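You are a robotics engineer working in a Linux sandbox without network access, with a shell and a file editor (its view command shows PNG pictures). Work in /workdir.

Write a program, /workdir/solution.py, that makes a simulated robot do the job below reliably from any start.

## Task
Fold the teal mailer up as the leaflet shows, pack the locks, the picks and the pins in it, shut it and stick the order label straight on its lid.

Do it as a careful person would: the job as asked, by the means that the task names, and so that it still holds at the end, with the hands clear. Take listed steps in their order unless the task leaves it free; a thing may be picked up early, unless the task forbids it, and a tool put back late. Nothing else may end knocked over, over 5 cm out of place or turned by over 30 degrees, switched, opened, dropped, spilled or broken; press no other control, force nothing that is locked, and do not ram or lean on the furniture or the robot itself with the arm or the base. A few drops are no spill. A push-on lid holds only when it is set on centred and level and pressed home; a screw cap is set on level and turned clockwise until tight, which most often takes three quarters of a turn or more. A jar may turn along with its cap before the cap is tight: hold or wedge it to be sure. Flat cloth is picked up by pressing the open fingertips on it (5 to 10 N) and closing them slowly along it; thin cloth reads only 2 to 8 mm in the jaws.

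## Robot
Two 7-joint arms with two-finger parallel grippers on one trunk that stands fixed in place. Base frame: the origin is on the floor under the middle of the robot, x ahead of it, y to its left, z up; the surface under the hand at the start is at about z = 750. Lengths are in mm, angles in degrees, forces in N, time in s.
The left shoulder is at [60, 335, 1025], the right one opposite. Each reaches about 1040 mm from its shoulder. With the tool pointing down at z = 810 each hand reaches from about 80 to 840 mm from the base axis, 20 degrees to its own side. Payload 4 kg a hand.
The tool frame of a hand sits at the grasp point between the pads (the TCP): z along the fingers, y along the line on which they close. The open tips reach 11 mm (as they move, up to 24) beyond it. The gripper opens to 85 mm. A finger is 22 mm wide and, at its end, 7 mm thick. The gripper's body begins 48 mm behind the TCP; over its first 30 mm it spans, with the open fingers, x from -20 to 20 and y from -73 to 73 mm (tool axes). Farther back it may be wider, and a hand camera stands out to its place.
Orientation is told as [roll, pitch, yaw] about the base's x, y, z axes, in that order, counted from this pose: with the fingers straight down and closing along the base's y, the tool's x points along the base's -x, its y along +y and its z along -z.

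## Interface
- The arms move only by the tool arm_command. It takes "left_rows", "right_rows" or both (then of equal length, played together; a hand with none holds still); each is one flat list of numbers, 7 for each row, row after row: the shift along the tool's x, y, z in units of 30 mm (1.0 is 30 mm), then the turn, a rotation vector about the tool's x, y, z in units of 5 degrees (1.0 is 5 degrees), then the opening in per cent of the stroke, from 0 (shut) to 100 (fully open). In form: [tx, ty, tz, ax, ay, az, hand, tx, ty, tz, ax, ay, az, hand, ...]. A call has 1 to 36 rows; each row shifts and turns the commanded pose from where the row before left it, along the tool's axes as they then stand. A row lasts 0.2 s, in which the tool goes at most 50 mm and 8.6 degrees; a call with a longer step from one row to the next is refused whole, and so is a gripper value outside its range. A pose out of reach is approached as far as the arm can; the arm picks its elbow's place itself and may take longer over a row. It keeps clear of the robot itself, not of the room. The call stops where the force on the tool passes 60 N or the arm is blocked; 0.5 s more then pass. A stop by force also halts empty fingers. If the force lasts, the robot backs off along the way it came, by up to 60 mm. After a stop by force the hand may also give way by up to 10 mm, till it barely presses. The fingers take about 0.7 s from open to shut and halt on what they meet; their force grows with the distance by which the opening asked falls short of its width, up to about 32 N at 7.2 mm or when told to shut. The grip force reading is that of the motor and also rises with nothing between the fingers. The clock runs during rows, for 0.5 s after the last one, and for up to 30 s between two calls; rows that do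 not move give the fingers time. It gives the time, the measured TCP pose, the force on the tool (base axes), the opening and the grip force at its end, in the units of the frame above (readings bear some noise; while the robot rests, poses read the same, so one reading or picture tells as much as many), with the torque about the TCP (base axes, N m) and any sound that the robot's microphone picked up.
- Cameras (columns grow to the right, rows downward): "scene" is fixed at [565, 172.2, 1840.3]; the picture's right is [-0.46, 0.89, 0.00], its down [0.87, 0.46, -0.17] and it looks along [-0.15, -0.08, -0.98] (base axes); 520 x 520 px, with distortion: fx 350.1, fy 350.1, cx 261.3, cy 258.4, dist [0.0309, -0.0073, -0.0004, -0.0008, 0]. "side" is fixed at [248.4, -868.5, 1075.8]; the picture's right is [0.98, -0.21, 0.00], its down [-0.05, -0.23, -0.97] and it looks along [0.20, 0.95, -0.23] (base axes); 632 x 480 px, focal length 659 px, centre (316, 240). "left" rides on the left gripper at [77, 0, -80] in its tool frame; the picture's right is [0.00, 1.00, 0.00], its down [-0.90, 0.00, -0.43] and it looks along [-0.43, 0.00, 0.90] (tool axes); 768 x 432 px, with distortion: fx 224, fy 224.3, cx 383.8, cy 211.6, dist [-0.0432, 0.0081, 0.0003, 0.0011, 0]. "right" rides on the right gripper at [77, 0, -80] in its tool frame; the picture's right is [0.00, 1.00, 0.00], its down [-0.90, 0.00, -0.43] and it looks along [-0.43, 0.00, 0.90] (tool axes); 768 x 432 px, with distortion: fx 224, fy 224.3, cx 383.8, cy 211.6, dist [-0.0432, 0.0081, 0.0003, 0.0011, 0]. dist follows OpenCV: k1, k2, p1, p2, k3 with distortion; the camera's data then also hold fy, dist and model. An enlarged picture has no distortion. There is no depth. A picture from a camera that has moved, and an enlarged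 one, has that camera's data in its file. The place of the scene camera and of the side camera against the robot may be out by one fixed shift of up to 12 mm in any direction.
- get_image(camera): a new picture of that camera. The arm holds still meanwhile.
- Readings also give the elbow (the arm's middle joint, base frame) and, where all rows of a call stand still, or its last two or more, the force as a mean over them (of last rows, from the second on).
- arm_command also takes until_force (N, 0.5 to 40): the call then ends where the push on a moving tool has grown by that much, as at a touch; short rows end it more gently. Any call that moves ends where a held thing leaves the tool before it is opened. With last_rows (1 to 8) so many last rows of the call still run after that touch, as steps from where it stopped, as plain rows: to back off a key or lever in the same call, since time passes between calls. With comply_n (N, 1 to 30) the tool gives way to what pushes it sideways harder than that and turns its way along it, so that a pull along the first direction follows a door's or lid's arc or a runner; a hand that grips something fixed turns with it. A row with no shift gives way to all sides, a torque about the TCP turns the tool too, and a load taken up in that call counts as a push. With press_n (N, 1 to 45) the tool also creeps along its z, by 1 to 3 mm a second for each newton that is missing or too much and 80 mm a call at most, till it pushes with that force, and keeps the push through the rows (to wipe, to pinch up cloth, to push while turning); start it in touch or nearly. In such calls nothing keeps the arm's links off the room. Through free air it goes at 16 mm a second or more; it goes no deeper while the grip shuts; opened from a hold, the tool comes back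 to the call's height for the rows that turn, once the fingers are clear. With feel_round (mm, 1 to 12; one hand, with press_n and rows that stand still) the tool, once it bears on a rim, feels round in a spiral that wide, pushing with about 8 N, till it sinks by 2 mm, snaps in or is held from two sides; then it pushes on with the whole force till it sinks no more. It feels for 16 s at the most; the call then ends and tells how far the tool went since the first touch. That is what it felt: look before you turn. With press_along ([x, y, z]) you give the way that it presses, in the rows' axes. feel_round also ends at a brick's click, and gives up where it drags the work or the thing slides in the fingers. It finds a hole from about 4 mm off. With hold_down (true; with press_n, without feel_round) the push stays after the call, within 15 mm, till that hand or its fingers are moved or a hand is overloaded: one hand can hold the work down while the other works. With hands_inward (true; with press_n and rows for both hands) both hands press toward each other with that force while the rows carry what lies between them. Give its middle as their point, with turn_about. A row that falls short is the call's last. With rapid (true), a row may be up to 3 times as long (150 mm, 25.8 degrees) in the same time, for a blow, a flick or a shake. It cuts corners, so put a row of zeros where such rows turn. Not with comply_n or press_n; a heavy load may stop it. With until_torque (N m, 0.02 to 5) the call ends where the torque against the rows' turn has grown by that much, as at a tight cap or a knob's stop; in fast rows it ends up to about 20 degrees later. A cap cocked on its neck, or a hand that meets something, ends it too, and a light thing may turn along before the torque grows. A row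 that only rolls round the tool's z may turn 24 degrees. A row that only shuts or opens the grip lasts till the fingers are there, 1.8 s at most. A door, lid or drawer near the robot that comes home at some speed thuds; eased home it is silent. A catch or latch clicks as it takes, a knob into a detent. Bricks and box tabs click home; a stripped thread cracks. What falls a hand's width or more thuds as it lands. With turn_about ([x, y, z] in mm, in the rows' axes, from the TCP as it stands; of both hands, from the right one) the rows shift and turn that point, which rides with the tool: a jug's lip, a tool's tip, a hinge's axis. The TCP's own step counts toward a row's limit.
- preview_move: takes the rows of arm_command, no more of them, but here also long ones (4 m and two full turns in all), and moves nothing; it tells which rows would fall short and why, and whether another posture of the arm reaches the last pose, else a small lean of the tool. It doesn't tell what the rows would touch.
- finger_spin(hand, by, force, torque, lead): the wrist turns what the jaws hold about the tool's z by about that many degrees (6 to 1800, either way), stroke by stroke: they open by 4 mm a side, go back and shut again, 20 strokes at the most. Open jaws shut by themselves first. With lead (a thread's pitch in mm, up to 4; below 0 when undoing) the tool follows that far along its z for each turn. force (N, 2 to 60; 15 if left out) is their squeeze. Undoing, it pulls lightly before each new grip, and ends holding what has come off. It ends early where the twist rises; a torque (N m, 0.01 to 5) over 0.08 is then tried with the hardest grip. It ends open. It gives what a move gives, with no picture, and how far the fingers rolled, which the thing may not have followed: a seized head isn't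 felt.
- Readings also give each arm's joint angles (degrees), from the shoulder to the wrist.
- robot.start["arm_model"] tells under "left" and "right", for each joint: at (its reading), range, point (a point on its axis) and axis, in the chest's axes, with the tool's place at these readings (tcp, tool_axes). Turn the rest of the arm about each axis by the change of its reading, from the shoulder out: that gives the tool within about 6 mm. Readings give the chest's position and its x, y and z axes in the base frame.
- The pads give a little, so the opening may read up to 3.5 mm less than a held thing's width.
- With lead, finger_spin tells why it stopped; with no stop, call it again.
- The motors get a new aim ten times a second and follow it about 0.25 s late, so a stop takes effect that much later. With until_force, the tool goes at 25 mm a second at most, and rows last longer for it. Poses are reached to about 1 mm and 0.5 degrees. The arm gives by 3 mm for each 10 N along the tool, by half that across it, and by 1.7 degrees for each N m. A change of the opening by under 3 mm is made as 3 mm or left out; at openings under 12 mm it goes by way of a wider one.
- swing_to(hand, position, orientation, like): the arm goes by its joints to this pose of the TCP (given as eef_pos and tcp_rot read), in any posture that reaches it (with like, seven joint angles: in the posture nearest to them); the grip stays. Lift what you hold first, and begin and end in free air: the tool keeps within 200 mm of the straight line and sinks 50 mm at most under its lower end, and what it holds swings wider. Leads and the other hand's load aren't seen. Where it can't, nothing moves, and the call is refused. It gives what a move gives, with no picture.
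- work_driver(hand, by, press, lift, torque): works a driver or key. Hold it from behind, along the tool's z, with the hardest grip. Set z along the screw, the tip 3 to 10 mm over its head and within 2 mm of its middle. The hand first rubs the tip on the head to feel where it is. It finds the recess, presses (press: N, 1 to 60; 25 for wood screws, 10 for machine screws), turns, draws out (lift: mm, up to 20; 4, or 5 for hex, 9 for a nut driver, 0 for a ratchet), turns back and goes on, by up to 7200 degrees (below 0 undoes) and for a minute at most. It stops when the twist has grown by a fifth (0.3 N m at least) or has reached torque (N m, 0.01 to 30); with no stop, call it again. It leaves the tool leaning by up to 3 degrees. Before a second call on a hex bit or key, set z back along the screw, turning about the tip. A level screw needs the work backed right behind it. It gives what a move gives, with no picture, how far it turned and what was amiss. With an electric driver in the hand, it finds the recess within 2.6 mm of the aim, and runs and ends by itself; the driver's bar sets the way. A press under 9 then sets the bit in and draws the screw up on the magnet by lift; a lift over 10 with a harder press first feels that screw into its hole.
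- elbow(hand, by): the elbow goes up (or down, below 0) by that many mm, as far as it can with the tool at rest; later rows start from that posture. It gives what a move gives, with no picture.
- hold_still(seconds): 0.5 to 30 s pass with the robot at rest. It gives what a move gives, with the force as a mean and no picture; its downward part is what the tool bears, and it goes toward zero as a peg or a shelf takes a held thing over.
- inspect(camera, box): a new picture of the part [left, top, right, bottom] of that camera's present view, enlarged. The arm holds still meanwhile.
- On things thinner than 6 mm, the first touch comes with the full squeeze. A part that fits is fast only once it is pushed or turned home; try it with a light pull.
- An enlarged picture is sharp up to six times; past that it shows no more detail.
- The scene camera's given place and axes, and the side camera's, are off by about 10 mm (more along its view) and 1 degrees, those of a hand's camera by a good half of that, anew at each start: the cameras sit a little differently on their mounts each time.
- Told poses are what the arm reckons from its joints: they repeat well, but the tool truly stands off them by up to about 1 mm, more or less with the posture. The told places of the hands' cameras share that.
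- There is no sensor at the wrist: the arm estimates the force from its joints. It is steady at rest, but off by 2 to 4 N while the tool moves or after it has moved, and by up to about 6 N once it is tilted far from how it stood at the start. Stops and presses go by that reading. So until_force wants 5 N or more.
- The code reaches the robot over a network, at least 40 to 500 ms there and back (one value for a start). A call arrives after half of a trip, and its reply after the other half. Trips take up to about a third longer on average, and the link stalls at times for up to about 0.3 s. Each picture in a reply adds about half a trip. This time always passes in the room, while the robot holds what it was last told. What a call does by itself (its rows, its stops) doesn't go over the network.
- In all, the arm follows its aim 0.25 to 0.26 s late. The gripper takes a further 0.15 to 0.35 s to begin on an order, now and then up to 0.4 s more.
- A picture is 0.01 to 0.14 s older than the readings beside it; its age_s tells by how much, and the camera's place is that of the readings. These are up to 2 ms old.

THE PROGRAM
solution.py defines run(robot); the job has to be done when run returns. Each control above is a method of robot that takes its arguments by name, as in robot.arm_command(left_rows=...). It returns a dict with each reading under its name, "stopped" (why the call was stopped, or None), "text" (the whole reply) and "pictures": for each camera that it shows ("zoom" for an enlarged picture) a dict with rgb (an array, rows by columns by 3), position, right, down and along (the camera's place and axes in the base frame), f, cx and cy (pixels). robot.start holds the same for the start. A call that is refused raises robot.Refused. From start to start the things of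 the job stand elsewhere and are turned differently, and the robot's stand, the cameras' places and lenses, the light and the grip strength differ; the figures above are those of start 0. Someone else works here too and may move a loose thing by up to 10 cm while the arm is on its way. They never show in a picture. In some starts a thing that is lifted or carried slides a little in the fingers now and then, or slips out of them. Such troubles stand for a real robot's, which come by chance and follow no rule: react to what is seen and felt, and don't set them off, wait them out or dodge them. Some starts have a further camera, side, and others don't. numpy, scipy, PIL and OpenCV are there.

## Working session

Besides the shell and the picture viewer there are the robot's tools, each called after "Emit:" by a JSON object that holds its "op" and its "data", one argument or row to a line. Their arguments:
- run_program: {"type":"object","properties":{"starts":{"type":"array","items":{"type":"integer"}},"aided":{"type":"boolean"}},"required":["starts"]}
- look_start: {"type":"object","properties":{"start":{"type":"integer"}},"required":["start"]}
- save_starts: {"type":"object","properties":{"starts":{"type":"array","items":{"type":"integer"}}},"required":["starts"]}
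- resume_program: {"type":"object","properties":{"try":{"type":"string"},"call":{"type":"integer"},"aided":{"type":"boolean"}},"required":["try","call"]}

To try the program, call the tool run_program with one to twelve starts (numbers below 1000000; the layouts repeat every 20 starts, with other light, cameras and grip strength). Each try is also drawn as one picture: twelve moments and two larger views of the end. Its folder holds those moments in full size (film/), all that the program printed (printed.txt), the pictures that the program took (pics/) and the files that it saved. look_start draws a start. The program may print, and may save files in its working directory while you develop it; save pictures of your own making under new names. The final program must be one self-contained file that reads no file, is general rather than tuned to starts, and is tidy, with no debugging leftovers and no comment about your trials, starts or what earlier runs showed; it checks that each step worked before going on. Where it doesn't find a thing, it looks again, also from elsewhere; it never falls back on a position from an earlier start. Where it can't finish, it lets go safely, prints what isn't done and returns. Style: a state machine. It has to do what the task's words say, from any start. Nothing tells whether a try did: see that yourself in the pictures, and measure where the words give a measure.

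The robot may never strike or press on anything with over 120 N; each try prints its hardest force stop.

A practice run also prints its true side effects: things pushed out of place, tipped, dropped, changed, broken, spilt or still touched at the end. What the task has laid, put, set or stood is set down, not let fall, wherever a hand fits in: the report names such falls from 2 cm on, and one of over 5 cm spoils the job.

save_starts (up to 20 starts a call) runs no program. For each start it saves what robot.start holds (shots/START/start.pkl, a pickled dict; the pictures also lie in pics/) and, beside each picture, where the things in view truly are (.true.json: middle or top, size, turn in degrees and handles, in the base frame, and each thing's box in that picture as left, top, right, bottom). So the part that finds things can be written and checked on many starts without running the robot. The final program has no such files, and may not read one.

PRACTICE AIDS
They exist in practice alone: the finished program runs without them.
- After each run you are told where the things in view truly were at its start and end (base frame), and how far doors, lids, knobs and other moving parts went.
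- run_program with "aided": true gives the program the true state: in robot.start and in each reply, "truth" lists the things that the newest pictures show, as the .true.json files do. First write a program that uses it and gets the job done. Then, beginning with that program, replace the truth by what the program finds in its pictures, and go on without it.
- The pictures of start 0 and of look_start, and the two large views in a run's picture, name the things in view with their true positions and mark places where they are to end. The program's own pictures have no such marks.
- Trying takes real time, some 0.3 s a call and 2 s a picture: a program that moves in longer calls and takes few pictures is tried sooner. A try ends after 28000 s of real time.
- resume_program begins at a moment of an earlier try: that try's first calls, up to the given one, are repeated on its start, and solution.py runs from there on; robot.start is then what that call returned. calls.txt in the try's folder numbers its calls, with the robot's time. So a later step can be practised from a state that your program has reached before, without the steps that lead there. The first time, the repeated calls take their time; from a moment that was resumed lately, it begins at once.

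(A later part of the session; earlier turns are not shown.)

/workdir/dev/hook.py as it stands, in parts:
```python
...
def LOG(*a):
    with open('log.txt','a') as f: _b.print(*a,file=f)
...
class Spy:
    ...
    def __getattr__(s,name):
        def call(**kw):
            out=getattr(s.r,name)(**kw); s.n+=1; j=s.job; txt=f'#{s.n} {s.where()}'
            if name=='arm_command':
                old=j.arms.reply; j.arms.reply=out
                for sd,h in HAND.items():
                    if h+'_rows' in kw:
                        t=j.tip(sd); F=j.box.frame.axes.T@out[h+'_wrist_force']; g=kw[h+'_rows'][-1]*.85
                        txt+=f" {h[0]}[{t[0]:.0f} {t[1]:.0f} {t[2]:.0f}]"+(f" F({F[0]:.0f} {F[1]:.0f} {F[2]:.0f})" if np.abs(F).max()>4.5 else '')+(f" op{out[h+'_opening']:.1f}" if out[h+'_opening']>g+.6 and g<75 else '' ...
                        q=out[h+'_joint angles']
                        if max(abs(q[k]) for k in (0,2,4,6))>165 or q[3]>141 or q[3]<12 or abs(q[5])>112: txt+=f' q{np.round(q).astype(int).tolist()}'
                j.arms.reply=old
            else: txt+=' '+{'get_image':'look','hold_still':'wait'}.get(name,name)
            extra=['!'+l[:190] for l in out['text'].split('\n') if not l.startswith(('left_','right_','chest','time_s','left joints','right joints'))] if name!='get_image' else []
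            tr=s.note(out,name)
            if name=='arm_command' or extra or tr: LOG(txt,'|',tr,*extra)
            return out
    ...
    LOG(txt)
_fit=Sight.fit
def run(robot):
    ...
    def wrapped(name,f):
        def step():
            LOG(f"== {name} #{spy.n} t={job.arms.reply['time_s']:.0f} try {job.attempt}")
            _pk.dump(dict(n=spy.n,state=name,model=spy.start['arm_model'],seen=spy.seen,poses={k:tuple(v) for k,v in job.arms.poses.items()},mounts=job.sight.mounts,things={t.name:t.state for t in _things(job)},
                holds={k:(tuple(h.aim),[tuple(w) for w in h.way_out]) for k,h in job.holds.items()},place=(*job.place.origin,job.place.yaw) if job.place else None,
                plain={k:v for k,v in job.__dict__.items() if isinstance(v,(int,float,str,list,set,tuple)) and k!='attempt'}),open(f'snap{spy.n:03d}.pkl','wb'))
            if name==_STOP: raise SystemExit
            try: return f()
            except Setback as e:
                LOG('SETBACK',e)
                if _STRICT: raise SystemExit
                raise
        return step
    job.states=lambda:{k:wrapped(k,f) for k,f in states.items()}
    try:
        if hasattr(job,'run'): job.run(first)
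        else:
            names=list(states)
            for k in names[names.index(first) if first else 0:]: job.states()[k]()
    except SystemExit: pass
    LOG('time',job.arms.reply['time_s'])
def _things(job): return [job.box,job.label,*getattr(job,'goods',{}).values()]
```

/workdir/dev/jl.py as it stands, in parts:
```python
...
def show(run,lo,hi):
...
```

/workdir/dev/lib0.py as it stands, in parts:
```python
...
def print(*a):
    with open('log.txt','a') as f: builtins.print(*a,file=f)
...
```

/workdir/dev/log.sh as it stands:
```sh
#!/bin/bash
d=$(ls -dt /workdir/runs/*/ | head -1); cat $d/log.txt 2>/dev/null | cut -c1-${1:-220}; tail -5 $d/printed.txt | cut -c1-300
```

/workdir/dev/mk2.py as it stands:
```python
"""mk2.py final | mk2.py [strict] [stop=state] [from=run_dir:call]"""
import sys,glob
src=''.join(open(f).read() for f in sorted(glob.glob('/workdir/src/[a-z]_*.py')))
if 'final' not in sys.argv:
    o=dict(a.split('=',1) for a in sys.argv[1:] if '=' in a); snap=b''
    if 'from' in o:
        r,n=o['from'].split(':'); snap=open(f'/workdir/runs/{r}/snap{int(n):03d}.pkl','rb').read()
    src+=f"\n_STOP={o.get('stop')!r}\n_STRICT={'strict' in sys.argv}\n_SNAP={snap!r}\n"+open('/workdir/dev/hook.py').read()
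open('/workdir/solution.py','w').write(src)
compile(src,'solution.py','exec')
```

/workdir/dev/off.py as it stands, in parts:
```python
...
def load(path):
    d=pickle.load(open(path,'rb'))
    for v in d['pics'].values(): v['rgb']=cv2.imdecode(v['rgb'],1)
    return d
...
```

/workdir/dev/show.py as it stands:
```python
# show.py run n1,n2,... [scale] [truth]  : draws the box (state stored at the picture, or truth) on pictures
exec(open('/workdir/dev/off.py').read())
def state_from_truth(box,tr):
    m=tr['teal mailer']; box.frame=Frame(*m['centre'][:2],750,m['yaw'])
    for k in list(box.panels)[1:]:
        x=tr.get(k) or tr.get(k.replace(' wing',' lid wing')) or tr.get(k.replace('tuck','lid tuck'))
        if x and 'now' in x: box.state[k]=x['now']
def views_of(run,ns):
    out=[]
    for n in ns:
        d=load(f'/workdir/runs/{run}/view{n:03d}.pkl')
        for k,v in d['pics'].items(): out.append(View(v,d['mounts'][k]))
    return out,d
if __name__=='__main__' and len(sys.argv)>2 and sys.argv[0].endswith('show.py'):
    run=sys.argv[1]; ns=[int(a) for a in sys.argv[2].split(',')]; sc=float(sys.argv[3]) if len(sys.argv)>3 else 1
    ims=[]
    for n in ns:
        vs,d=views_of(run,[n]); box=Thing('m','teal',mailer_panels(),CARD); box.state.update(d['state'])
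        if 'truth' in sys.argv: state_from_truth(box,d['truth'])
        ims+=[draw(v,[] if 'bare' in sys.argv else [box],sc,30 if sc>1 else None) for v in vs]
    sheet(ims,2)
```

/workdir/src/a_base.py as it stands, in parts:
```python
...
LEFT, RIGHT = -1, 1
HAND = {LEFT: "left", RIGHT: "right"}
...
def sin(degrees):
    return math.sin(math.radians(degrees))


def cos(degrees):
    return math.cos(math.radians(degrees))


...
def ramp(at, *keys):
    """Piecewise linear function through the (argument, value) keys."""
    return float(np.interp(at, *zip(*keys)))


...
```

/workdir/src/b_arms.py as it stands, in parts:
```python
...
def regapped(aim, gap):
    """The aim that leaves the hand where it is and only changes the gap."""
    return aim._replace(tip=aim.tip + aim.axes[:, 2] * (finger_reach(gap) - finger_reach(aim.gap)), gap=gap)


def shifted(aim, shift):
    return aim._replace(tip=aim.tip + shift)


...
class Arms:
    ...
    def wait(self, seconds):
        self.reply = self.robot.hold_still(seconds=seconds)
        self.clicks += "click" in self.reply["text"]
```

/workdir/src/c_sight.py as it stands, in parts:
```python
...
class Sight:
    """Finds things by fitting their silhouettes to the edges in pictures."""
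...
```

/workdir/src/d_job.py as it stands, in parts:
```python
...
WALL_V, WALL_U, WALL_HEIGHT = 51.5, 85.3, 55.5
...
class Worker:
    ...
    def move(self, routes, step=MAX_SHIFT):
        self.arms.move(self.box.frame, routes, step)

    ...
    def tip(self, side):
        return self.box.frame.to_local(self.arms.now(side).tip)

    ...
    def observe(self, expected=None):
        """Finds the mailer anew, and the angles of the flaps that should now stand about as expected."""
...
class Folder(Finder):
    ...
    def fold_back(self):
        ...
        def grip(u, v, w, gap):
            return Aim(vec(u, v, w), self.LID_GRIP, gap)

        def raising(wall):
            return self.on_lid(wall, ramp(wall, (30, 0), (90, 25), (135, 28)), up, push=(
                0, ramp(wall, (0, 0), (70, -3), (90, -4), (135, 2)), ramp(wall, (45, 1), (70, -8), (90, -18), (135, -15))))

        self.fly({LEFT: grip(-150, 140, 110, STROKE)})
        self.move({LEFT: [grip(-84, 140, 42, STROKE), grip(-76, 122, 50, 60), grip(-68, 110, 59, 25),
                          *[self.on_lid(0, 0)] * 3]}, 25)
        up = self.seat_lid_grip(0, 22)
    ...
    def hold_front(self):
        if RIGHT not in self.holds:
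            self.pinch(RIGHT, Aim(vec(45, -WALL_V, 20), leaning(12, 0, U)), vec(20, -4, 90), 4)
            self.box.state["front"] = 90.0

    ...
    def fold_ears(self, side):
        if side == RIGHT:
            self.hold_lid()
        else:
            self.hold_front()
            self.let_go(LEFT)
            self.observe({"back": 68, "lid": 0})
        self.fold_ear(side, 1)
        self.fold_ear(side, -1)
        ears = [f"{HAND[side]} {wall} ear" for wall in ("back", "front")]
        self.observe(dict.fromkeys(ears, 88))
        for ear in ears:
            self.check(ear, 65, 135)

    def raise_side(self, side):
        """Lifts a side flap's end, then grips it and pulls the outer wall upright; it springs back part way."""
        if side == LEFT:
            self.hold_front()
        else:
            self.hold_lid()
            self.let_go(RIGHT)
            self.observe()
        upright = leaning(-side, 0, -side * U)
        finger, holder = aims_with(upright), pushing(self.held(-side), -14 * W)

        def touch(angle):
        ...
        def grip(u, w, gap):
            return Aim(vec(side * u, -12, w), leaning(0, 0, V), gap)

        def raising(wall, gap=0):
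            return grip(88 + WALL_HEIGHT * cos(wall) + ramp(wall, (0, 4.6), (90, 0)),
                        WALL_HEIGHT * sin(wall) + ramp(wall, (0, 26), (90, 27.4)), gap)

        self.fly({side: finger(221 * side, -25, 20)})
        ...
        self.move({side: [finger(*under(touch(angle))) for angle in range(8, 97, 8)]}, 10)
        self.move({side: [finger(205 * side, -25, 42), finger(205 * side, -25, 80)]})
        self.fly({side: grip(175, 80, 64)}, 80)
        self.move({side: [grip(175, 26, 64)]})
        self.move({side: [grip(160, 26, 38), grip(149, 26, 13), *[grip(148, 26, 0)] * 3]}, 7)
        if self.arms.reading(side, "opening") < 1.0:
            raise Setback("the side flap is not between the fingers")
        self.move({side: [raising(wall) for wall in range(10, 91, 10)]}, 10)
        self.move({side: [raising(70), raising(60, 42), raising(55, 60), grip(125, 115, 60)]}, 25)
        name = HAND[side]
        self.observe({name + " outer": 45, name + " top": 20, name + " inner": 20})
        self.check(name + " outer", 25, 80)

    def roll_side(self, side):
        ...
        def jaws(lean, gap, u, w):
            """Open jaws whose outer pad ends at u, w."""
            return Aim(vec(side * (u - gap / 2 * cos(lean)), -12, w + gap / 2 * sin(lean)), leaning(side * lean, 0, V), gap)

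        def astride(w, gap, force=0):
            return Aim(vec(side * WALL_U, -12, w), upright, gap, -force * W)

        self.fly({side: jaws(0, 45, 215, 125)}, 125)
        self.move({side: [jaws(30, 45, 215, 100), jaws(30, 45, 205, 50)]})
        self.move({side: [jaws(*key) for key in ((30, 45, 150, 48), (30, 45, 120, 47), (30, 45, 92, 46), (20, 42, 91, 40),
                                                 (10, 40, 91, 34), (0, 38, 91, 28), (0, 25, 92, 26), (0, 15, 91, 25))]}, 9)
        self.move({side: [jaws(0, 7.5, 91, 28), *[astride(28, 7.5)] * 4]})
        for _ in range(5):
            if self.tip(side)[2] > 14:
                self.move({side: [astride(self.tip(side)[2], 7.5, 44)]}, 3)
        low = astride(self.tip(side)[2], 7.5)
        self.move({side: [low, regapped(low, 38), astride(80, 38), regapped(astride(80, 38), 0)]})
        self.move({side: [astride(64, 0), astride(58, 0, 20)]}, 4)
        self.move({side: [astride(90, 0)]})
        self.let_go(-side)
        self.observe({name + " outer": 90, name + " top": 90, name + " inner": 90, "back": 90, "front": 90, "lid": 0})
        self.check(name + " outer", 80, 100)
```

Emit:
{"op": "resume_program", "data": {
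  "try": "057_start0",
  "call": 39,
  "aided": true
}}

```text
start 0: the program ran to its end; ended at 431 s after 118 calls; force stops 0; side effects: none; picture: runs/059_start0/film.png
truly, at the start (base frame, mm): teal mailer middle [387.0, 94.0, 751.0], turned -90.0 degrees; locks middle [470.0, 456.0, 767.0], turned -99.0 degrees; teal mailer inside top [391.0, 94.0, 753.0], turned -90.0 degrees; picks middle [333.0, 484.0, 767.0], turned -97.0 degrees; pins middle [401.0, 470.0, 767.0], turned -106.0 degrees; order label middle [396.0, -253.0, 825.0], turned -89.0 degrees; goods board middle [401.0, 470.0, 754.0], turned -102.0 degrees; teal mailer right outer wall middle [387.0, -22.0, 751.0], turned to -0.0 degrees (shut 90.0, open 0.0); parcel middle [592.0, 620.0, 785.0], turned -90.0 degrees; teal mailer right front ear middle [310.0, -13.0, 751.0], turned to -0.0 degrees (shut 90.0, open 0.0); teal mailer right wall top middle [387.0, -53.0, 751.0], turned to -0.0 degrees (shut 90.0, open 0.0); teal mailer front wall middle [308.0, 94.0, 751.0], turned to 0.0 degrees (shut 90.0, open 0.0); teal mailer right back ear middle [465.0, -13.0, 751.0], turned to 0.0 degrees (shut 90.0, open 0.0); teal mailer back wall middle [466.0, 94.0, 751.0], turned to -0.0 degrees (shut 90.0, open 0.0); teal mailer right inner wall middle [387.0, -83.0, 751.0], turned to -0.0 degrees (shut 90.0, open 0.0); label cassette middle [620.0, 420.0, 774.0], turned -90.0 degrees
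truly, at the end (base frame, mm): teal mailer middle [377.0, 73.0, 751.0], turned -90.0 degrees; locks middle [470.0, 456.0, 767.0], turned -99.0 degrees; teal mailer inside top [381.0, 73.0, 753.0], turned -90.0 degrees; picks middle [333.0, 484.0, 767.0], turned -97.0 degrees; pins middle [401.0, 470.0, 767.0], turned -106.0 degrees; order label middle [396.0, -253.0, 825.0], turned -89.0 degrees; teal mailer left inner wall middle [378.0, 175.0, 812.0], turned to 73.7 degrees (shut 90.0, open 0.0); teal mailer left wall top middle [378.0, 198.0, 796.0], turned to 29.7 degrees (shut 90.0, open 0.0); teal mailer right wall top middle [376.0, -12.0, 806.0], turned to 91.9 degrees (shut 90.0, open 0.0); teal mailer right lid wing middle [455.0, -25.0, 850.0], turned to -1.0 degrees (shut 90.0, open 0.0); teal mailer left lid wing middle [456.0, 169.0, 850.0], turned to -0.3 degrees (shut 90.0, open 0.0); teal mailer left front ear middle [348.0, 160.0, 778.0], turned to 85.0 degrees (shut 90.0, open 0.0); teal mailer left outer wall middle [378.0, 180.0, 772.0], turned to 48.6 degrees (shut 90.0, open 0.0); teal mailer right front ear middle [346.0, -12.0, 778.0], turned to 89.4 degrees (shut 90.0, open 0.0); teal mailer right outer wall middle [376.0, -16.0, 779.0], turned to 89.5 degrees (shut 90.0, open 0.0); teal mailer right inner wall middle [376.0, -8.0, 780.0], turned to 87.4 degrees (shut 90.0, open 0.0)
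truly, parts that move: teal mailer right outer wall turns from 90 (shut) to 0 (open) degrees: -0 at the start, -0 to 90 on the way, 89.5 at the end; teal mailer right front ear turns from 90 (shut) to 0 (open) degrees: -0 at the start, -29.3 to 148.3 on the way, 89.4 at the end; teal mailer right wall top turns from 90 (shut) to 0 (open) degrees: -0 at the start, -0 to 93.3 on the way, 91.9 at the end; teal mailer front wall turns from 90 (shut) to 0 (open) degrees: 0 at the start, 0 to 90.5 on the way, 88.6 at the end; teal mailer right back ear turns from 90 (shut) to 0 (open) degrees: 0 at the start, -0.9 to 151.9 on the way, 89.4 at the end; teal mailer back wall turns from 90 (shut) to 0 (open) degrees: -0 at the start, -0 to 135 on the way, 88 at the end; teal mailer right inner wall turns from 90 (shut) to 0 (open) degrees: -0 at the start, -9.7 to 109.2 on the way, 87.4 at the end; teal mailer left front ear turns from 90 (shut) to 0 (open) degrees: -29.3 at the start, -29.3 to 145.5 on the way, 85 at the end
```

```bash
cd /workdir; dev/log.sh 200
```

```text
== crease the lid #39 t=97 try 0
#40 crease_lid l[-103 210 20] r[-13 1 19] | 
#41 crease_lid r[-11 -2 3] F(2 -4 32) | 
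#42 feel l[-103 210 -0] F(1 -1 5) | 
#43 feel l[-100 204 -0] F(-1 7 5) r[-11 -2 3] F(5 -12 32) | 
#44 feel l[-100 204 -0] F(-1 8 5) r[-11 -1 3] F(5 -12 32) | 
#45 lift_edge l[-100 180 61] F(-1 9 5) r[-11 -1 3] F(5 -12 32) | Lwing=12 lid=42
#46 lift_edge l[-103 210 3] r[-11 -1 3] F(2 -4 32) | Lwing=1 lid=14
#47 crease_lid l[-101 97 69] r[-11 -1 3] F(3 -7 33) | Lwing=11 back=10 lid=96
#48 crease_lid l[-121 183 132] | Lwing=1 back=0
#49 observe l[-165 -40 150] | lid=45
  SEEN mailer 0.70 0.2s err(-0.2,-1.2;0.2)
== fold the back wall #50 t=134 try 0
#51 fold_back l[-150 139 110] | 
#52 fold_back l[-68 106 60] op3.2 | back=3 lid=86
#53 seat_lid_grip l[-68 106 57] F(2 3 23) op3.2 | back=-0 lid=90
#54 fold_back l[-68 73 107] F(1 6 14) op2.9 | back=92 lid=-27
#55 let_go r[47 -11 134] | 
#56 fold_back l[-68 38 90] F(2 1 10) op3.2 | back=134 lid=-73
#58 fold_back l[-70 95 90] F(-0 0 12) op3.2 | back=89 box(-2,-3,2;-1) lid=-52
#59 observe r[166 -40 150] | 
  SEEN mailer 0.91 0.2s err(-0.6,0.7;0.5)
== fold the right ears #60 t=161 try 0
#61 fold_ear r[195 79 97] | 
#62 fold_ear r[123 78 13] | 
#63 fold_ear r[62 30 15] F(4 -5 2) | Rback_ear=152 Rwing=-6 back=84 box(0,1,2;1) lid=-48
#65 fold_ear r[145 24 60] | Rback_ear=87 Rwing=-1 box(-1,-1,2;0)
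#66 fold_ear r[152 -91 114] | 
#67 fold_ear r[116 -91 10] | 
#68 fold_ear r[60 -26 11] | Rfront_ear=148 front=84
#70 fold_ear r[128 -22 66] | Rfront_ear=85
#71 observe r[166 -40 150] | 
  SEEN mailer 0.83 0.2s err(-0.1,0.3;-0.2)
== fold the left ears #72 t=200 try 0
#73 pinch r[67 -53 110] | 
#74 pinch r[47 -50 19] | 
#75 pinch r[47 -51 20] op2.9 | front=90
#76 let_go l[-147 116 88] | back=71
#77 observe l[-166 -40 150] | 
  SEEN mailer 0.73 0.3s err(1.2,0.4;-0.1) lid=-31/-49?
#79 fold_ear l[-193 81 97] | 
#80 fold_ear l[-122 81 12] | 
#81 fold_ear l[-57 36 20] | Lback_ear=151 back=66 box(2,0,2;0)
#82 fold_ear wait | back=61
#83 fold_ear l[-144 28 69] | Lback_ear=86
#84 fold_ear l[-152 -93 114] | 
#85 fold_ear l[-115 -93 9] q[-3, 32, -12, 143, -64, 16, -34] | 
#86 fold_ear l[-62 -26 12] F(-6 8 7) | Lfront_ear=145 box(2,-4,2;2)
#88 fold_ear l[-128 -23 66] | Lfront_ear=83 box(1,-1,2;0)
#89 observe l[-166 -41 150] | 
  SEEN mailer 0.70 0.3s err(1.0,0.2;-0.1) lid=-29/-49? Lfront_ear=88/83 Lback_ear=91/86
== raise the left side #90 t=256 try 0
#91 raise_side l[-221 -26 20] | 
#92 feel l[-221 -27 -0] F(-1 0 6) | 
#93 feel l[-214 -27 -0] F(-5 -1 4) r[46 -52 18] F(1 -1 14) op2.9 | 
#94 lift_edge l[-199 -26 39] F(-6 0 3) r[47 -52 18] F(4 -1 12) op2.9 | Linner=26 Ltop=18
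#95 lift_edge l[-222 -26 2] r[47 -52 18] F(-2 -1 16) op2.9 | Linner=9 Ltop=4
#96 raise_side l[-154 -26 41] | Linner=77 Louter=5 Ltop=18
#97 raise_side l[-206 -26 80] | Linner=37 Louter=1 Ltop=6
#98 raise_side l[-175 -13 80] | 
#99 raise_side l[-175 -13 26] | 
#100 raise_side l[-148 -12 26] op2.9 | Linner=73 Ltop=14
#101 raise_side l[-88 -12 84] op2.9 | Lback_ear=89 Lfront_ear=89 Linner=-1 Louter=88 Ltop=2
#102 raise_side l[-126 -12 115] | Lback_ear=86 Lfront_ear=85 Linner=22 Louter=42 Ltop=6
#103 observe l[-165 -40 149] | 
  SEEN mailer 0.74 0.3s err(0.6,0.3;0.1) lid=-28/-49? Lback_ear=91/86 Ltop=20/6 Linner=10/22
== raise the right side #104 t=292 try 0
#105 hold_lid l[-153 136 119] | 
#106 hold_lid l[-74 116 99] | lid=-31
#107 hold_lid l[-68 53 114] op3.2 | lid=-0
#108 seat_lid_grip l[-68 53 113] F(2 2 17) op3.2 | 
#109 hold_lid l[-69 89 99] F(0 2 17) op3.2 | back=89 lid=-41
#110 let_go r[66 -54 110] | 
#111 observe r[166 -37 150] | 
  SEEN mailer 0.83 0.4s err(0.4,1.1;-0.2) Lfront_ear=88/84 Lback_ear=91/86 Ltop=20/6 Linner=10/22
#113 raise_side r[223 -22 21] | 
#114 feel r[223 -24 -0] | 
#115 feel l[-68 91 99] F(-4 1 14) op3.2 r[214 -23 -0] | 
#116 feel l[-68 91 99] F(-5 1 15) op3.2 r[214 -24 -0] | 
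#117 lift_edge l[-68 91 98] F(-5 1 15) op3.2 r[200 -24 38] F(5 -0 3) | Rinner=16 Rtop=26
#118 lift_edge l[-68 91 99] F(0 1 15) op3.2 r[224 -23 3] | Rinner=3 Rtop=8
#119 raise_side r[155 -23 41] | Rinner=22 Router=6 Rtop=62 box(-3,0,2;0)
#120 raise_side r[207 -24 80] | Rinner=8 Rtop=28
#121 raise_side r[177 -10 80] | Router=1
#122 raise_side r[177 -10 26] | 
#123 raise_side r[147 -10 27] op2.9 | Rinner=30 Rtop=59 box(0,-2,2;0) lid=-38
#124 raise_side r[90 -10 83] op2.9 | Rfront_ear=89 Rinner=-10 Router=88 Rtop=12
#125 raise_side r[127 -10 115] | Rfront_ear=85 Rinner=0 Router=42 Rtop=29
#126 observe r[166 -38 150] | back=86
  SEEN mailer 0.68 0.5s err(-0.2,0.5;0.1) Lfront_ear=88/84? Lback_ear=90/86 Ltop=20/6 Linner=10/22 Rtop=15/29 Rinner=17/0
== roll the right side #127 t=350 try 0
#128 roll_side r[194 -11 125] | 
#129 roll_side r[187 -10 61] | 
#130 roll_side r[82 -10 25] F(-6 -1 1) op18.4 | Rfront_ear=89 Rinner=76 Router=89 Rtop=88 front=88
#131 roll_side r[86 -10 27] op9.5 | Rinner=109 Rtop=71
#132 roll_side r[86 -11 15] F(-7 4 22) op9.5 | Rinner=97 Rtop=84 !heard: click
#133 roll_side r[86 -12 4] F(-7 2 21) op9.5 | 
#134 roll_side r[86 -10 79] | Rinner=94 box(1,-1,4;0) tilt2
#135 roll_side r[87 -12 57] F(-1 -5 21) | Rinner=87 Rtop=92 box(1,0,1;0)
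#136 roll_side r[86 -10 90] | box(1,0,4;0) tilt2
#137 let_go l[-148 116 88] | box(-1,1,1;0) lid=-29
#138 observe l[-165 -41 149] r[166 -38 150] | 
  SEEN mailer 0.74 0.9s err(-0.1,-0.6;0.2) Lfront_ear=88/83 Lback_ear=91/86? Ltop=21/6 Linner=11/22 Rfront_ear=84/89 Rback_ear=84/89? Rtop=44/92 Rinner=94/87
== roll the left side #140 t=384 try 0
#141 pinch r[86 -10 87] | 
#142 pinch r[87 -10 28] | 
#143 pinch r[87 -10 27] F(-0 1 7) op9.5 | box(2,0,2;0)
#144 observe l[-165 -41 150] | 
  SEEN mailer 0.77 0.4s err(-0.1,-0.4;0.6) Lfront_ear=88/83? Lback_ear=91/86? Louter=36/40? Ltop=21/6 Linner=12/22 Rfront_ear=84/90 Rback_ear=84/90 Rtop=46/93 Rinner=95/88
#146 roll_side l[-192 -12 125] | 
#147 roll_side l[-185 -12 61] | 
#148 roll_side l[-81 -12 26] F(4 0 6) op19.3 | Lback_ear=90 Lfront_ear=90 Linner=136 Louter=90 Ltop=22
#149 roll_side l[-84 -12 27] op14.0 | Linner=130 Ltop=38 box(-2,0,2;0)
#150 roll_side l[-86 -15 11] F(2 5 10) op9.2 | Linner=120 Ltop=60
#151 roll_side l[-85 -12 78] | Lback_ear=86 Lfront_ear=85 Linner=74 Louter=51 Ltop=30 box(0,0,2;0)
#152 roll_side l[-85 -13 57] F(-1 -1 24) | Linner=89 Louter=49 Ltop=33
#153 roll_side l[-85 -13 89] | Linner=74 Ltop=30
#154 let_go r[85 -10 89] | 
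#155 observe l[-164 -42 149] r[166 -37 151] | 
  SEEN mailer 0.75 1.0s err(0.1,-0.5;0.7) Lback_ear=91/86? Louter=44/49 Ltop=36/30 Rfront_ear=83/89 Rback_ear=83/89? Rtop=48/92 Rinner=96/87
SETBACK the left outer flap stands at 44 degrees
time 429.4
```

```bash
cd /workdir; python3 - <<'E'
p='src/d_job.py'; s=open(p).read()
i=s.index('    def raise_side'); j=s.index('        if side == LEFT:\n            self.hold_front()')
s=s[:i]+'''    def raise_side(self, side):
        """Lifts a side flap's end, grips it and creases the foot and the top of the outer wall."""
'''+s[j:]
s=s.replace('''        def raising(wall, gap=0):
            return grip(88 + WALL_HEIGHT * cos(wall) + ramp(wall, (0, 4.6), (90, 0)),
                        WALL_HEIGHT * sin(wall) + ramp(wall, (0, 26), (90, 27.4)), gap)
''','''        def raising(wall):
            return grip(88 + WALL_HEIGHT * cos(wall) + ramp(wall, (0, 4.6), (90, 0)), 26.5 + WALL_HEIGHT * sin(wall), 0)

        def deep(wall, gap=0):
            """With the pads over the inner crease, only the outer wall's top crease can bend."""
            return grip(88 + WALL_HEIGHT * cos(wall), 4 + WALL_HEIGHT * sin(wall), gap)
''')
s=s.replace('''        self.move({side: [raising(70), raising(60, 42), raising(55, 60), grip(125, 115, 60)]}, 25)
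        name = HAND[side]
        self.observe({name + " outer": 45, name + " top": 20, name + " inner": 20})
''','''        self.move({side: [regapped(raising(90), 14), deep(90, 14), regapped(deep(90, 14), 0)]}, 15)
        self.move({side: [deep(wall) for wall in range(80, 0, -15)]}, 10)
        self.arms.wait(2)
        self.move({side: [deep(20), deep(35), deep(50), deep(50, 40), shifted(deep(50, 70), 25 * W), grip(115, 125, 70)]}, 20)
        name = HAND[side]
        self.observe({name + " outer": 40, name + " top": 40, name + " inner": 10})
''')
i=s.index('        self.move({side: [jaws(0, 7.5, 91, 28)'); j=s.index('        self.move({side: [low, regapped(low, 38)')
s=s[:i]+'''        clicks = self.arms.clicks
        for gap in (7.5, 6.5, 5.5):
            self.move({side: [astride(30, 14), regapped(astride(30, 14), gap)]})
            for _ in range(5):
                if self.tip(side)[2] > 14:
                    self.move({side: [astride(self.tip(side)[2], gap, 44)]}, 3)
            low = astride(self.tip(side)[2], gap)
            if self.arms.clicks > clicks:
                break
            self.move({side: [low, regapped(low, 14)]})
'''+s[j:]
s=s.replace('''        self.observe({name + " outer": 90, name + " top": 90, name + " inner": 90, "back": 90, "front": 90, "lid": 0})
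''','''        self.box.state.update({"back": 89, "front": 89, **{f"{name} {part}": 90 for part in ("top", "inner")}})
        self.observe({name + " outer": 90, "lid": -30})
''')
s=s.replace('self.observe({"back": 68, "lid": 0})','self.observe({"back": 70, "lid": -30})')
open(p,'w').write(s)
p='dev/hook.py'; s=open(p).read()
s=s.replace('''try {job.attempt}")''','''try {job.attempt} real={_tm.time()-_T0:.0f}")''').replace("_fit=Sight.fit","_fit=Sight.fit; _T0=_tm.time()").replace("LOG('time',job.arms.reply['time_s'])","LOG('time',job.arms.reply['time_s'],f'real={_tm.time()-_T0:.0f}')")
s=s.replace("""f" op{out[h+'_opening']:.1f}" if""","""f" op{out[h+'_opening']:.1f}"+(f"/{out[h+'_finger_force']:.0f}N" if g>1 else '') if""")
open(p,'w').write(s)
E
python3 dev/mk2.py strict from=059_start0:90
```

```text
(no output)
```

Emit:
{"op": "resume_program", "data": {
  "try": "059_start0",
  "call": 90,
  "aided": true
}}

```text
start 0: the program ran to its end; ended at 371 s after 44 calls; force stops 0; side effects: order box lid is still touched; order box left dust is still touched; picture: runs/060_start0/film.png
truly, at the start (base frame, mm): teal mailer middle [387.0, 94.0, 751.0], turned -90.0 degrees; locks middle [470.0, 456.0, 767.0], turned -99.0 degrees; teal mailer inside top [391.0, 94.0, 753.0], turned -90.0 degrees; picks middle [333.0, 484.0, 767.0], turned -97.0 degrees; pins middle [401.0, 470.0, 767.0], turned -106.0 degrees; order label middle [396.0, -253.0, 825.0], turned -89.0 degrees; goods board middle [401.0, 470.0, 754.0], turned -102.0 degrees; teal mailer right outer wall middle [387.0, -22.0, 751.0], turned to -0.0 degrees (shut 90.0, open 0.0); parcel middle [592.0, 620.0, 785.0], turned -90.0 degrees; teal mailer right front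 ear middle [310.0, -13.0, 751.0], turned to -0.0 degrees (shut 90.0, open 0.0); teal mailer right wall top middle [387.0, -53.0, 751.0], turned to -0.0 degrees (shut 90.0, open 0.0); teal mailer front wall middle [308.0, 94.0, 751.0], turned to 0.0 degrees (shut 90.0, open 0.0); teal mailer right back ear middle [465.0, -13.0, 751.0], turned to 0.0 degrees (shut 90.0, open 0.0); teal mailer back wall middle [466.0, 94.0, 751.0], turned to -0.0 degrees (shut 90.0, open 0.0); teal mailer right inner wall middle [387.0, -83.0, 751.0], turned to -0.0 degrees (shut 90.0, open 0.0); label cassette middle [620.0, 420.0, 774.0], turned -90.0 degrees
truly, at the end (base frame, mm): teal mailer middle [377.0, 77.0, 752.0], turned -91.0 degrees; locks middle [470.0, 456.0, 767.0], turned -99.0 degrees; teal mailer inside top [381.0, 77.0, 753.0], turned -91.0 degrees; picks middle [333.0, 484.0, 767.0], turned -97.0 degrees; pins middle [401.0, 470.0, 767.0], turned -106.0 degrees; order label middle [396.0, -253.0, 825.0], turned -89.0 degrees; teal mailer left lid wing middle [465.0, 173.0, 845.0], turned to 1.3 degrees (shut 90.0, open 0.0); teal mailer lid middle [463.0, 76.0, 844.0], turned to -40.2 degrees (shut 90.0, open 0.0); teal mailer tuck flap middle [512.0, 75.0, 899.0], turned to -0.0 degrees (shut 90.0, open 0.0); teal mailer left back ear middle [408.0, 163.0, 778.0], turned to 85.7 degrees (shut 90.0, open 0.0); teal mailer right inner wall middle [374.0, -73.0, 805.0], turned to -6.9 degrees (shut 90.0, open 0.0); teal mailer back wall middle [429.0, 76.0, 779.0], turned to 88.7 degrees (shut 90.0, open 0.0); teal mailer left inner wall middle [380.0, 224.0, 803.0], turned to -45.3 degrees (shut 90.0, open 0.0); teal mailer right wall top middle [374.0, -62.0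, 777.0], turned to 51.6 degrees (shut 90.0, open 0.0); teal mailer left wall top middle [380.0, 215.0, 775.0], turned to 92.5 degrees (shut 90.0, open 0.0); teal mailer left outer wall middle [379.0, 191.0, 762.0], turned to 21.2 degrees (shut 90.0, open 0.0)
truly, parts that move: teal mailer right outer wall turns from 90 (shut) to 0 (open) degrees: -0 at the start, -0.2 to 88.1 on the way, -0.2 at the end; teal mailer right front ear turns from 90 (shut) to 0 (open) degrees: -0 at the start, -29.3 to 148.3 on the way, 85.1 at the end; teal mailer right wall top turns from 90 (shut) to 0 (open) degrees: -0 at the start, -0 to 92.7 on the way, 51.6 at the end; teal mailer front wall turns from 90 (shut) to 0 (open) degrees: 0 at the start, 0 to 90.8 on the way, 88.7 at the end; teal mailer right back ear turns from 90 (shut) to 0 (open) degrees: 0 at the start, -0.9 to 151.9 on the way, 87.3 at the end; teal mailer back wall turns from 90 (shut) to 0 (open) degrees: -0 at the start, -0 to 135 on the way, 88.7 at the end; teal mailer right inner wall turns from 90 (shut) to 0 (open) degrees: -0 at the start, -22.2 to 26.2 on the way, -6.9 at the end; teal mailer left front ear turns from 90 (shut) to 0 (open) degrees: -29.3 at the start, -29.3 to 145.5 on the way, 83.3 at the end
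```

```bash
cd /workdir; dev/log.sh 170 | grep -v "feel\|| $"
```

```text
== raise the left side #90 t=256 try 0 real=433
#95 lift_edge l[-199 -26 38] F(-7 -0 4) r[48 -54 18] F(4 -2 9) op3.2 | Linner=19 Ltop=24
#96 lift_edge l[-222 -26 3] r[48 -54 18] F(-1 -2 13) op2.9 | Linner=5 Ltop=7
#97 raise_side l[-154 -26 41] | Linner=60 Louter=6 Ltop=28 box(5,-2,1;0)
#98 raise_side l[-206 -25 81] | Linner=28 Louter=1 Ltop=11
#101 raise_side l[-147 -12 26] op2.9 | Linner=63 Ltop=24 box(3,-1,2;0)
#102 raise_side l[-88 -13 82] op2.9 | Lfront_ear=89 Linner=-1 Louter=87 Ltop=5
#103 raise_side l[-89 -12 69] F(-4 -4 24) op3.2 | Linner=-120 Louter=79 Ltop=132
#104 raise_side l[-135 -12 19] F(14 -6 28) op3.2 | Lfront_ear=83 Linner=-80 Louter=-0 Ltop=169
#106 raise_side l[-115 -12 125] | Linner=-45 Ltop=92
  SEEN mailer 0.67 0.4s err(0.7,-0.4;0.2) Lfront_ear=88/83 Lback_ear=91/86 Louter=28/-0? Ltop=39/92 Linner=7/-45
== raise the right side #108 t=302 try 0 real=617
#110 hold_lid l[-75 117 99] | lid=-30
#111 hold_lid l[-68 53 114] op3.2 | lid=0
#113 hold_lid l[-69 88 98] F(1 0 17) op3.2 | back=91 lid=-42
#115 observe r[167 -38 150] | Louter=21
  SEEN mailer 0.77 0.4s err(-0.8,0.3;0.1) Lfront_ear=88/83 Lback_ear=90/86 Louter=28/21 Ltop=39/92 Linner=8/-45
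#121 lift_edge l[-69 90 98] F(-4 0 14) op3.2 r[200 -24 39] F(5 -1 3) | Rinner=16 Rtop=27
#122 lift_edge l[-69 90 98] F(1 1 14) op3.2 r[224 -23 4] | Rinner=2 Rtop=9
#123 raise_side r[155 -23 42] | Rinner=20 Router=6 Rtop=64 box(-3,0,2;-1)
#124 raise_side r[207 -24 80] | Rinner=7 Router=1 Rtop=30
#127 raise_side r[147 -10 27] op2.9 | Rinner=26 Rtop=63 box(0,-1,2;0) lid=-39
#128 raise_side r[90 -10 82] op2.9 | Rfront_ear=89 Rinner=-10 Router=88 Rtop=12
#129 raise_side r[98 -10 67] F(14 -2 19) op17.6 | Rfront_ear=85 Rinner=-22 Router=52 Rtop=87 box(-3,-1,1;-1)
#130 raise_side r[140 -10 27] F(0 -9 42) op3.2 | Rinner=-4 Router=-0 Rtop=93
#132 raise_side r[116 -10 125] | Rinner=-7 Rtop=52
  SEEN mailer 0.74 0.5s err(0.2,0.2;0.0) Lfront_ear=88/83? Lback_ear=90/86 Louter=27/21 Ltop=39/92 Linner=8/-45 Router=21/-0? Rtop=43/52 Rinner=7/-7
SETBACK the right outer flap stands at 21 degrees
time 370.3 real=798
```

```bash
cd /workdir; for d in runs/056_* runs/057_start0 runs/059_start0; do echo $d $(stat -c %y $d/film.png $d/log.txt $d/view000.pkl $d/view010.pkl 2>/dev/null| cut -c12-19 | tr '\n' ' '); done; head -5 runs/059_start0/calls.txt; tail -3 runs/059_start0/calls.txt; grep -c . runs/059_start0/calls.txt; ls runs/059_start0 | head -30 | tr '\n' ' '
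```

```text
runs/056_start0 00:00:00 03:27:18 03:26:52 03:27:18
runs/056_start11 00:00:00 03:27:19 03:26:53 03:27:19
runs/056_start16 00:00:00 03:27:17 03:26:52 03:27:17
runs/056_start18 00:00:00 03:27:45 03:27:23 03:27:45
runs/056_start2 00:00:00 03:27:21 03:26:53 03:27:21
runs/056_start5 00:00:00 03:27:46 03:27:22 03:27:46
runs/057_start0 00:00:00 03:48:30 03:44:17 03:44:44
runs/059_start0 00:00:00 04:11:34
1 4.7 s arm_command
2 7.4 s arm_command
3 7.7 s get_image
4 8.3 s get_image
5 12.1 s arm_command
155 429.4 s arm_command
156 429.8 s get_image
157 430.3 s get_image
157
calls.txt film film.png log.txt pics printed.txt snap039.pkl snap050.pkl snap060.pkl snap072.pkl snap090.pkl snap104.pkl snap127.pkl snap140.pkl solution.py view039.pkl view050.pkl view060.pkl view072.pkl view078.pkl view090.pkl view104.pkl view112.pkl view127.pkl view139.pkl view140.pkl view145.pkl view156.pkl view157.pkl 
```

```bash
cd /workdir; cat > /tmp/t5.py <<'E'
exec(open('/workdir/dev/show.py').read())
vs,d=views_of('057_start0',[12,14]); d=load('/workdir/runs/057_start0/view050.pkl')
for k in('mailer leaflet','pencil','label feeder'): print({a:b for a,b in d['truth'][k].items() if a!='box'})
E
python3 /tmp/t5.py; sed -n '/^def main/,$p' runs/055_start0/solution.py | head -30; sed -n '/^def run/,$p' runs/054_start0/solution.py | head -40;  sed -n '/^def run/,$p' runs/055_start0/solution.py | head -40
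```

```text
{'name': 'mailer leaflet', 'centre': [628.0, -275.0, 893.0], 'size': [420.0, 145.0, 287.0], 'yaw': -90.0, 'tilt': 0, 'foot_top_z': [750.0, 1037.0]}
{'name': 'pencil', 'centre': [640.0, 275.0, 753.0], 'size': [8.0, 7.0, 176.0], 'yaw': -90.0, 'tilt': 90, 'foot_top_z': [748.0, 758.0]}
{'name': 'label feeder', 'centre': [446.0, -252.0, 787.0], 'size': [120.0, 118.0, 75.0], 'yaw': -89.0, 'tilt': 0, 'foot_top_z': [750.0, 825.0]}
def run(robot):
    b=Bot(robot); b.setbox([396,-253],-90); h='right'
    R=tilt(85,0,[0,1,0]); g=25
    b.send({'left':b.path('left',([-330,-20,330],tilt(0,0,[-1,0,0]),100),lift=200)})
    b.send({h:b.path(h,([100,-25,150],R,g),[([70,-25,76],R,g)],lift=150)}); 
    b.go(h,([27,-25,75.5],R,g),step=10); b.look('side',(0,0,70),90)
    b.go(h,*[([27,-25,75.5],R,0)]*4)
    b.go(h,([27,-25,85],R,0),step=3); b.look('side',(0,0,70),90)
    b.go(h,([27,-22,105],R,0),step=3); b.look('side',(0,0,70),90)
    b.go(h,([27,-22,135],R,0),step=4); b.look('side',(0,0,100),90)
    b.go(h,([27,-22,175],R,0),step=6); b.wait(1); b.look('side',(0,0,140),90); b.look('scene',(0,0,140),100)
    print(b.last['text'])
def run(robot):
    b=Bot(robot); b.setbox([384,94],-92); h='right'
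    b.send({'left':b.path('left',([-100,0,170],tilt(-60,0,[1,0,0]),100),[([-100,0,75],tilt(-60,0,[1,0,0]),100)])})
    R=tilt(70,0,[0,1,0])
    b.send({h:b.path(h,([42,-24,150],R,0),[([42,-24,112],R,0)])}); b.look('left'); lab(b)
    b.go(h,([42,-24,96],R,0),step=3); b.look('left'); lab(b)
    b.go(h,([42,-24,81],R,0),step=3); b.look('left'); lab(b)
    V=tilt(-10,0,[-1,0,0])
    b.send({'left':b.path('left',([-30,0,110],V,0),[([-16,-5,70],V,0)],lift=110)})
    b.go(h,*[([42,-24,81],R,20)]*3,([47,-24,74],R,20),step=3); b.look('left'); lab(b)
    b.go('left',([-14,-5,60],V,0,[0,0,-8]),step=3); b.look('left'); lab(b)
    b.go(h,([60,-24,74],R,20),step=3); b.look('left'); lab(b)
    b.go(h,([80,-24,74],R,20),step=3); b.look('left'); lab(b)
    b.go(h,([130,-24,90],R,20),step=6); b.look('left'); lab(b)
    b.go('left',([-14,-5,110],V,0),step=10); b.look('left'); lab(b)
```

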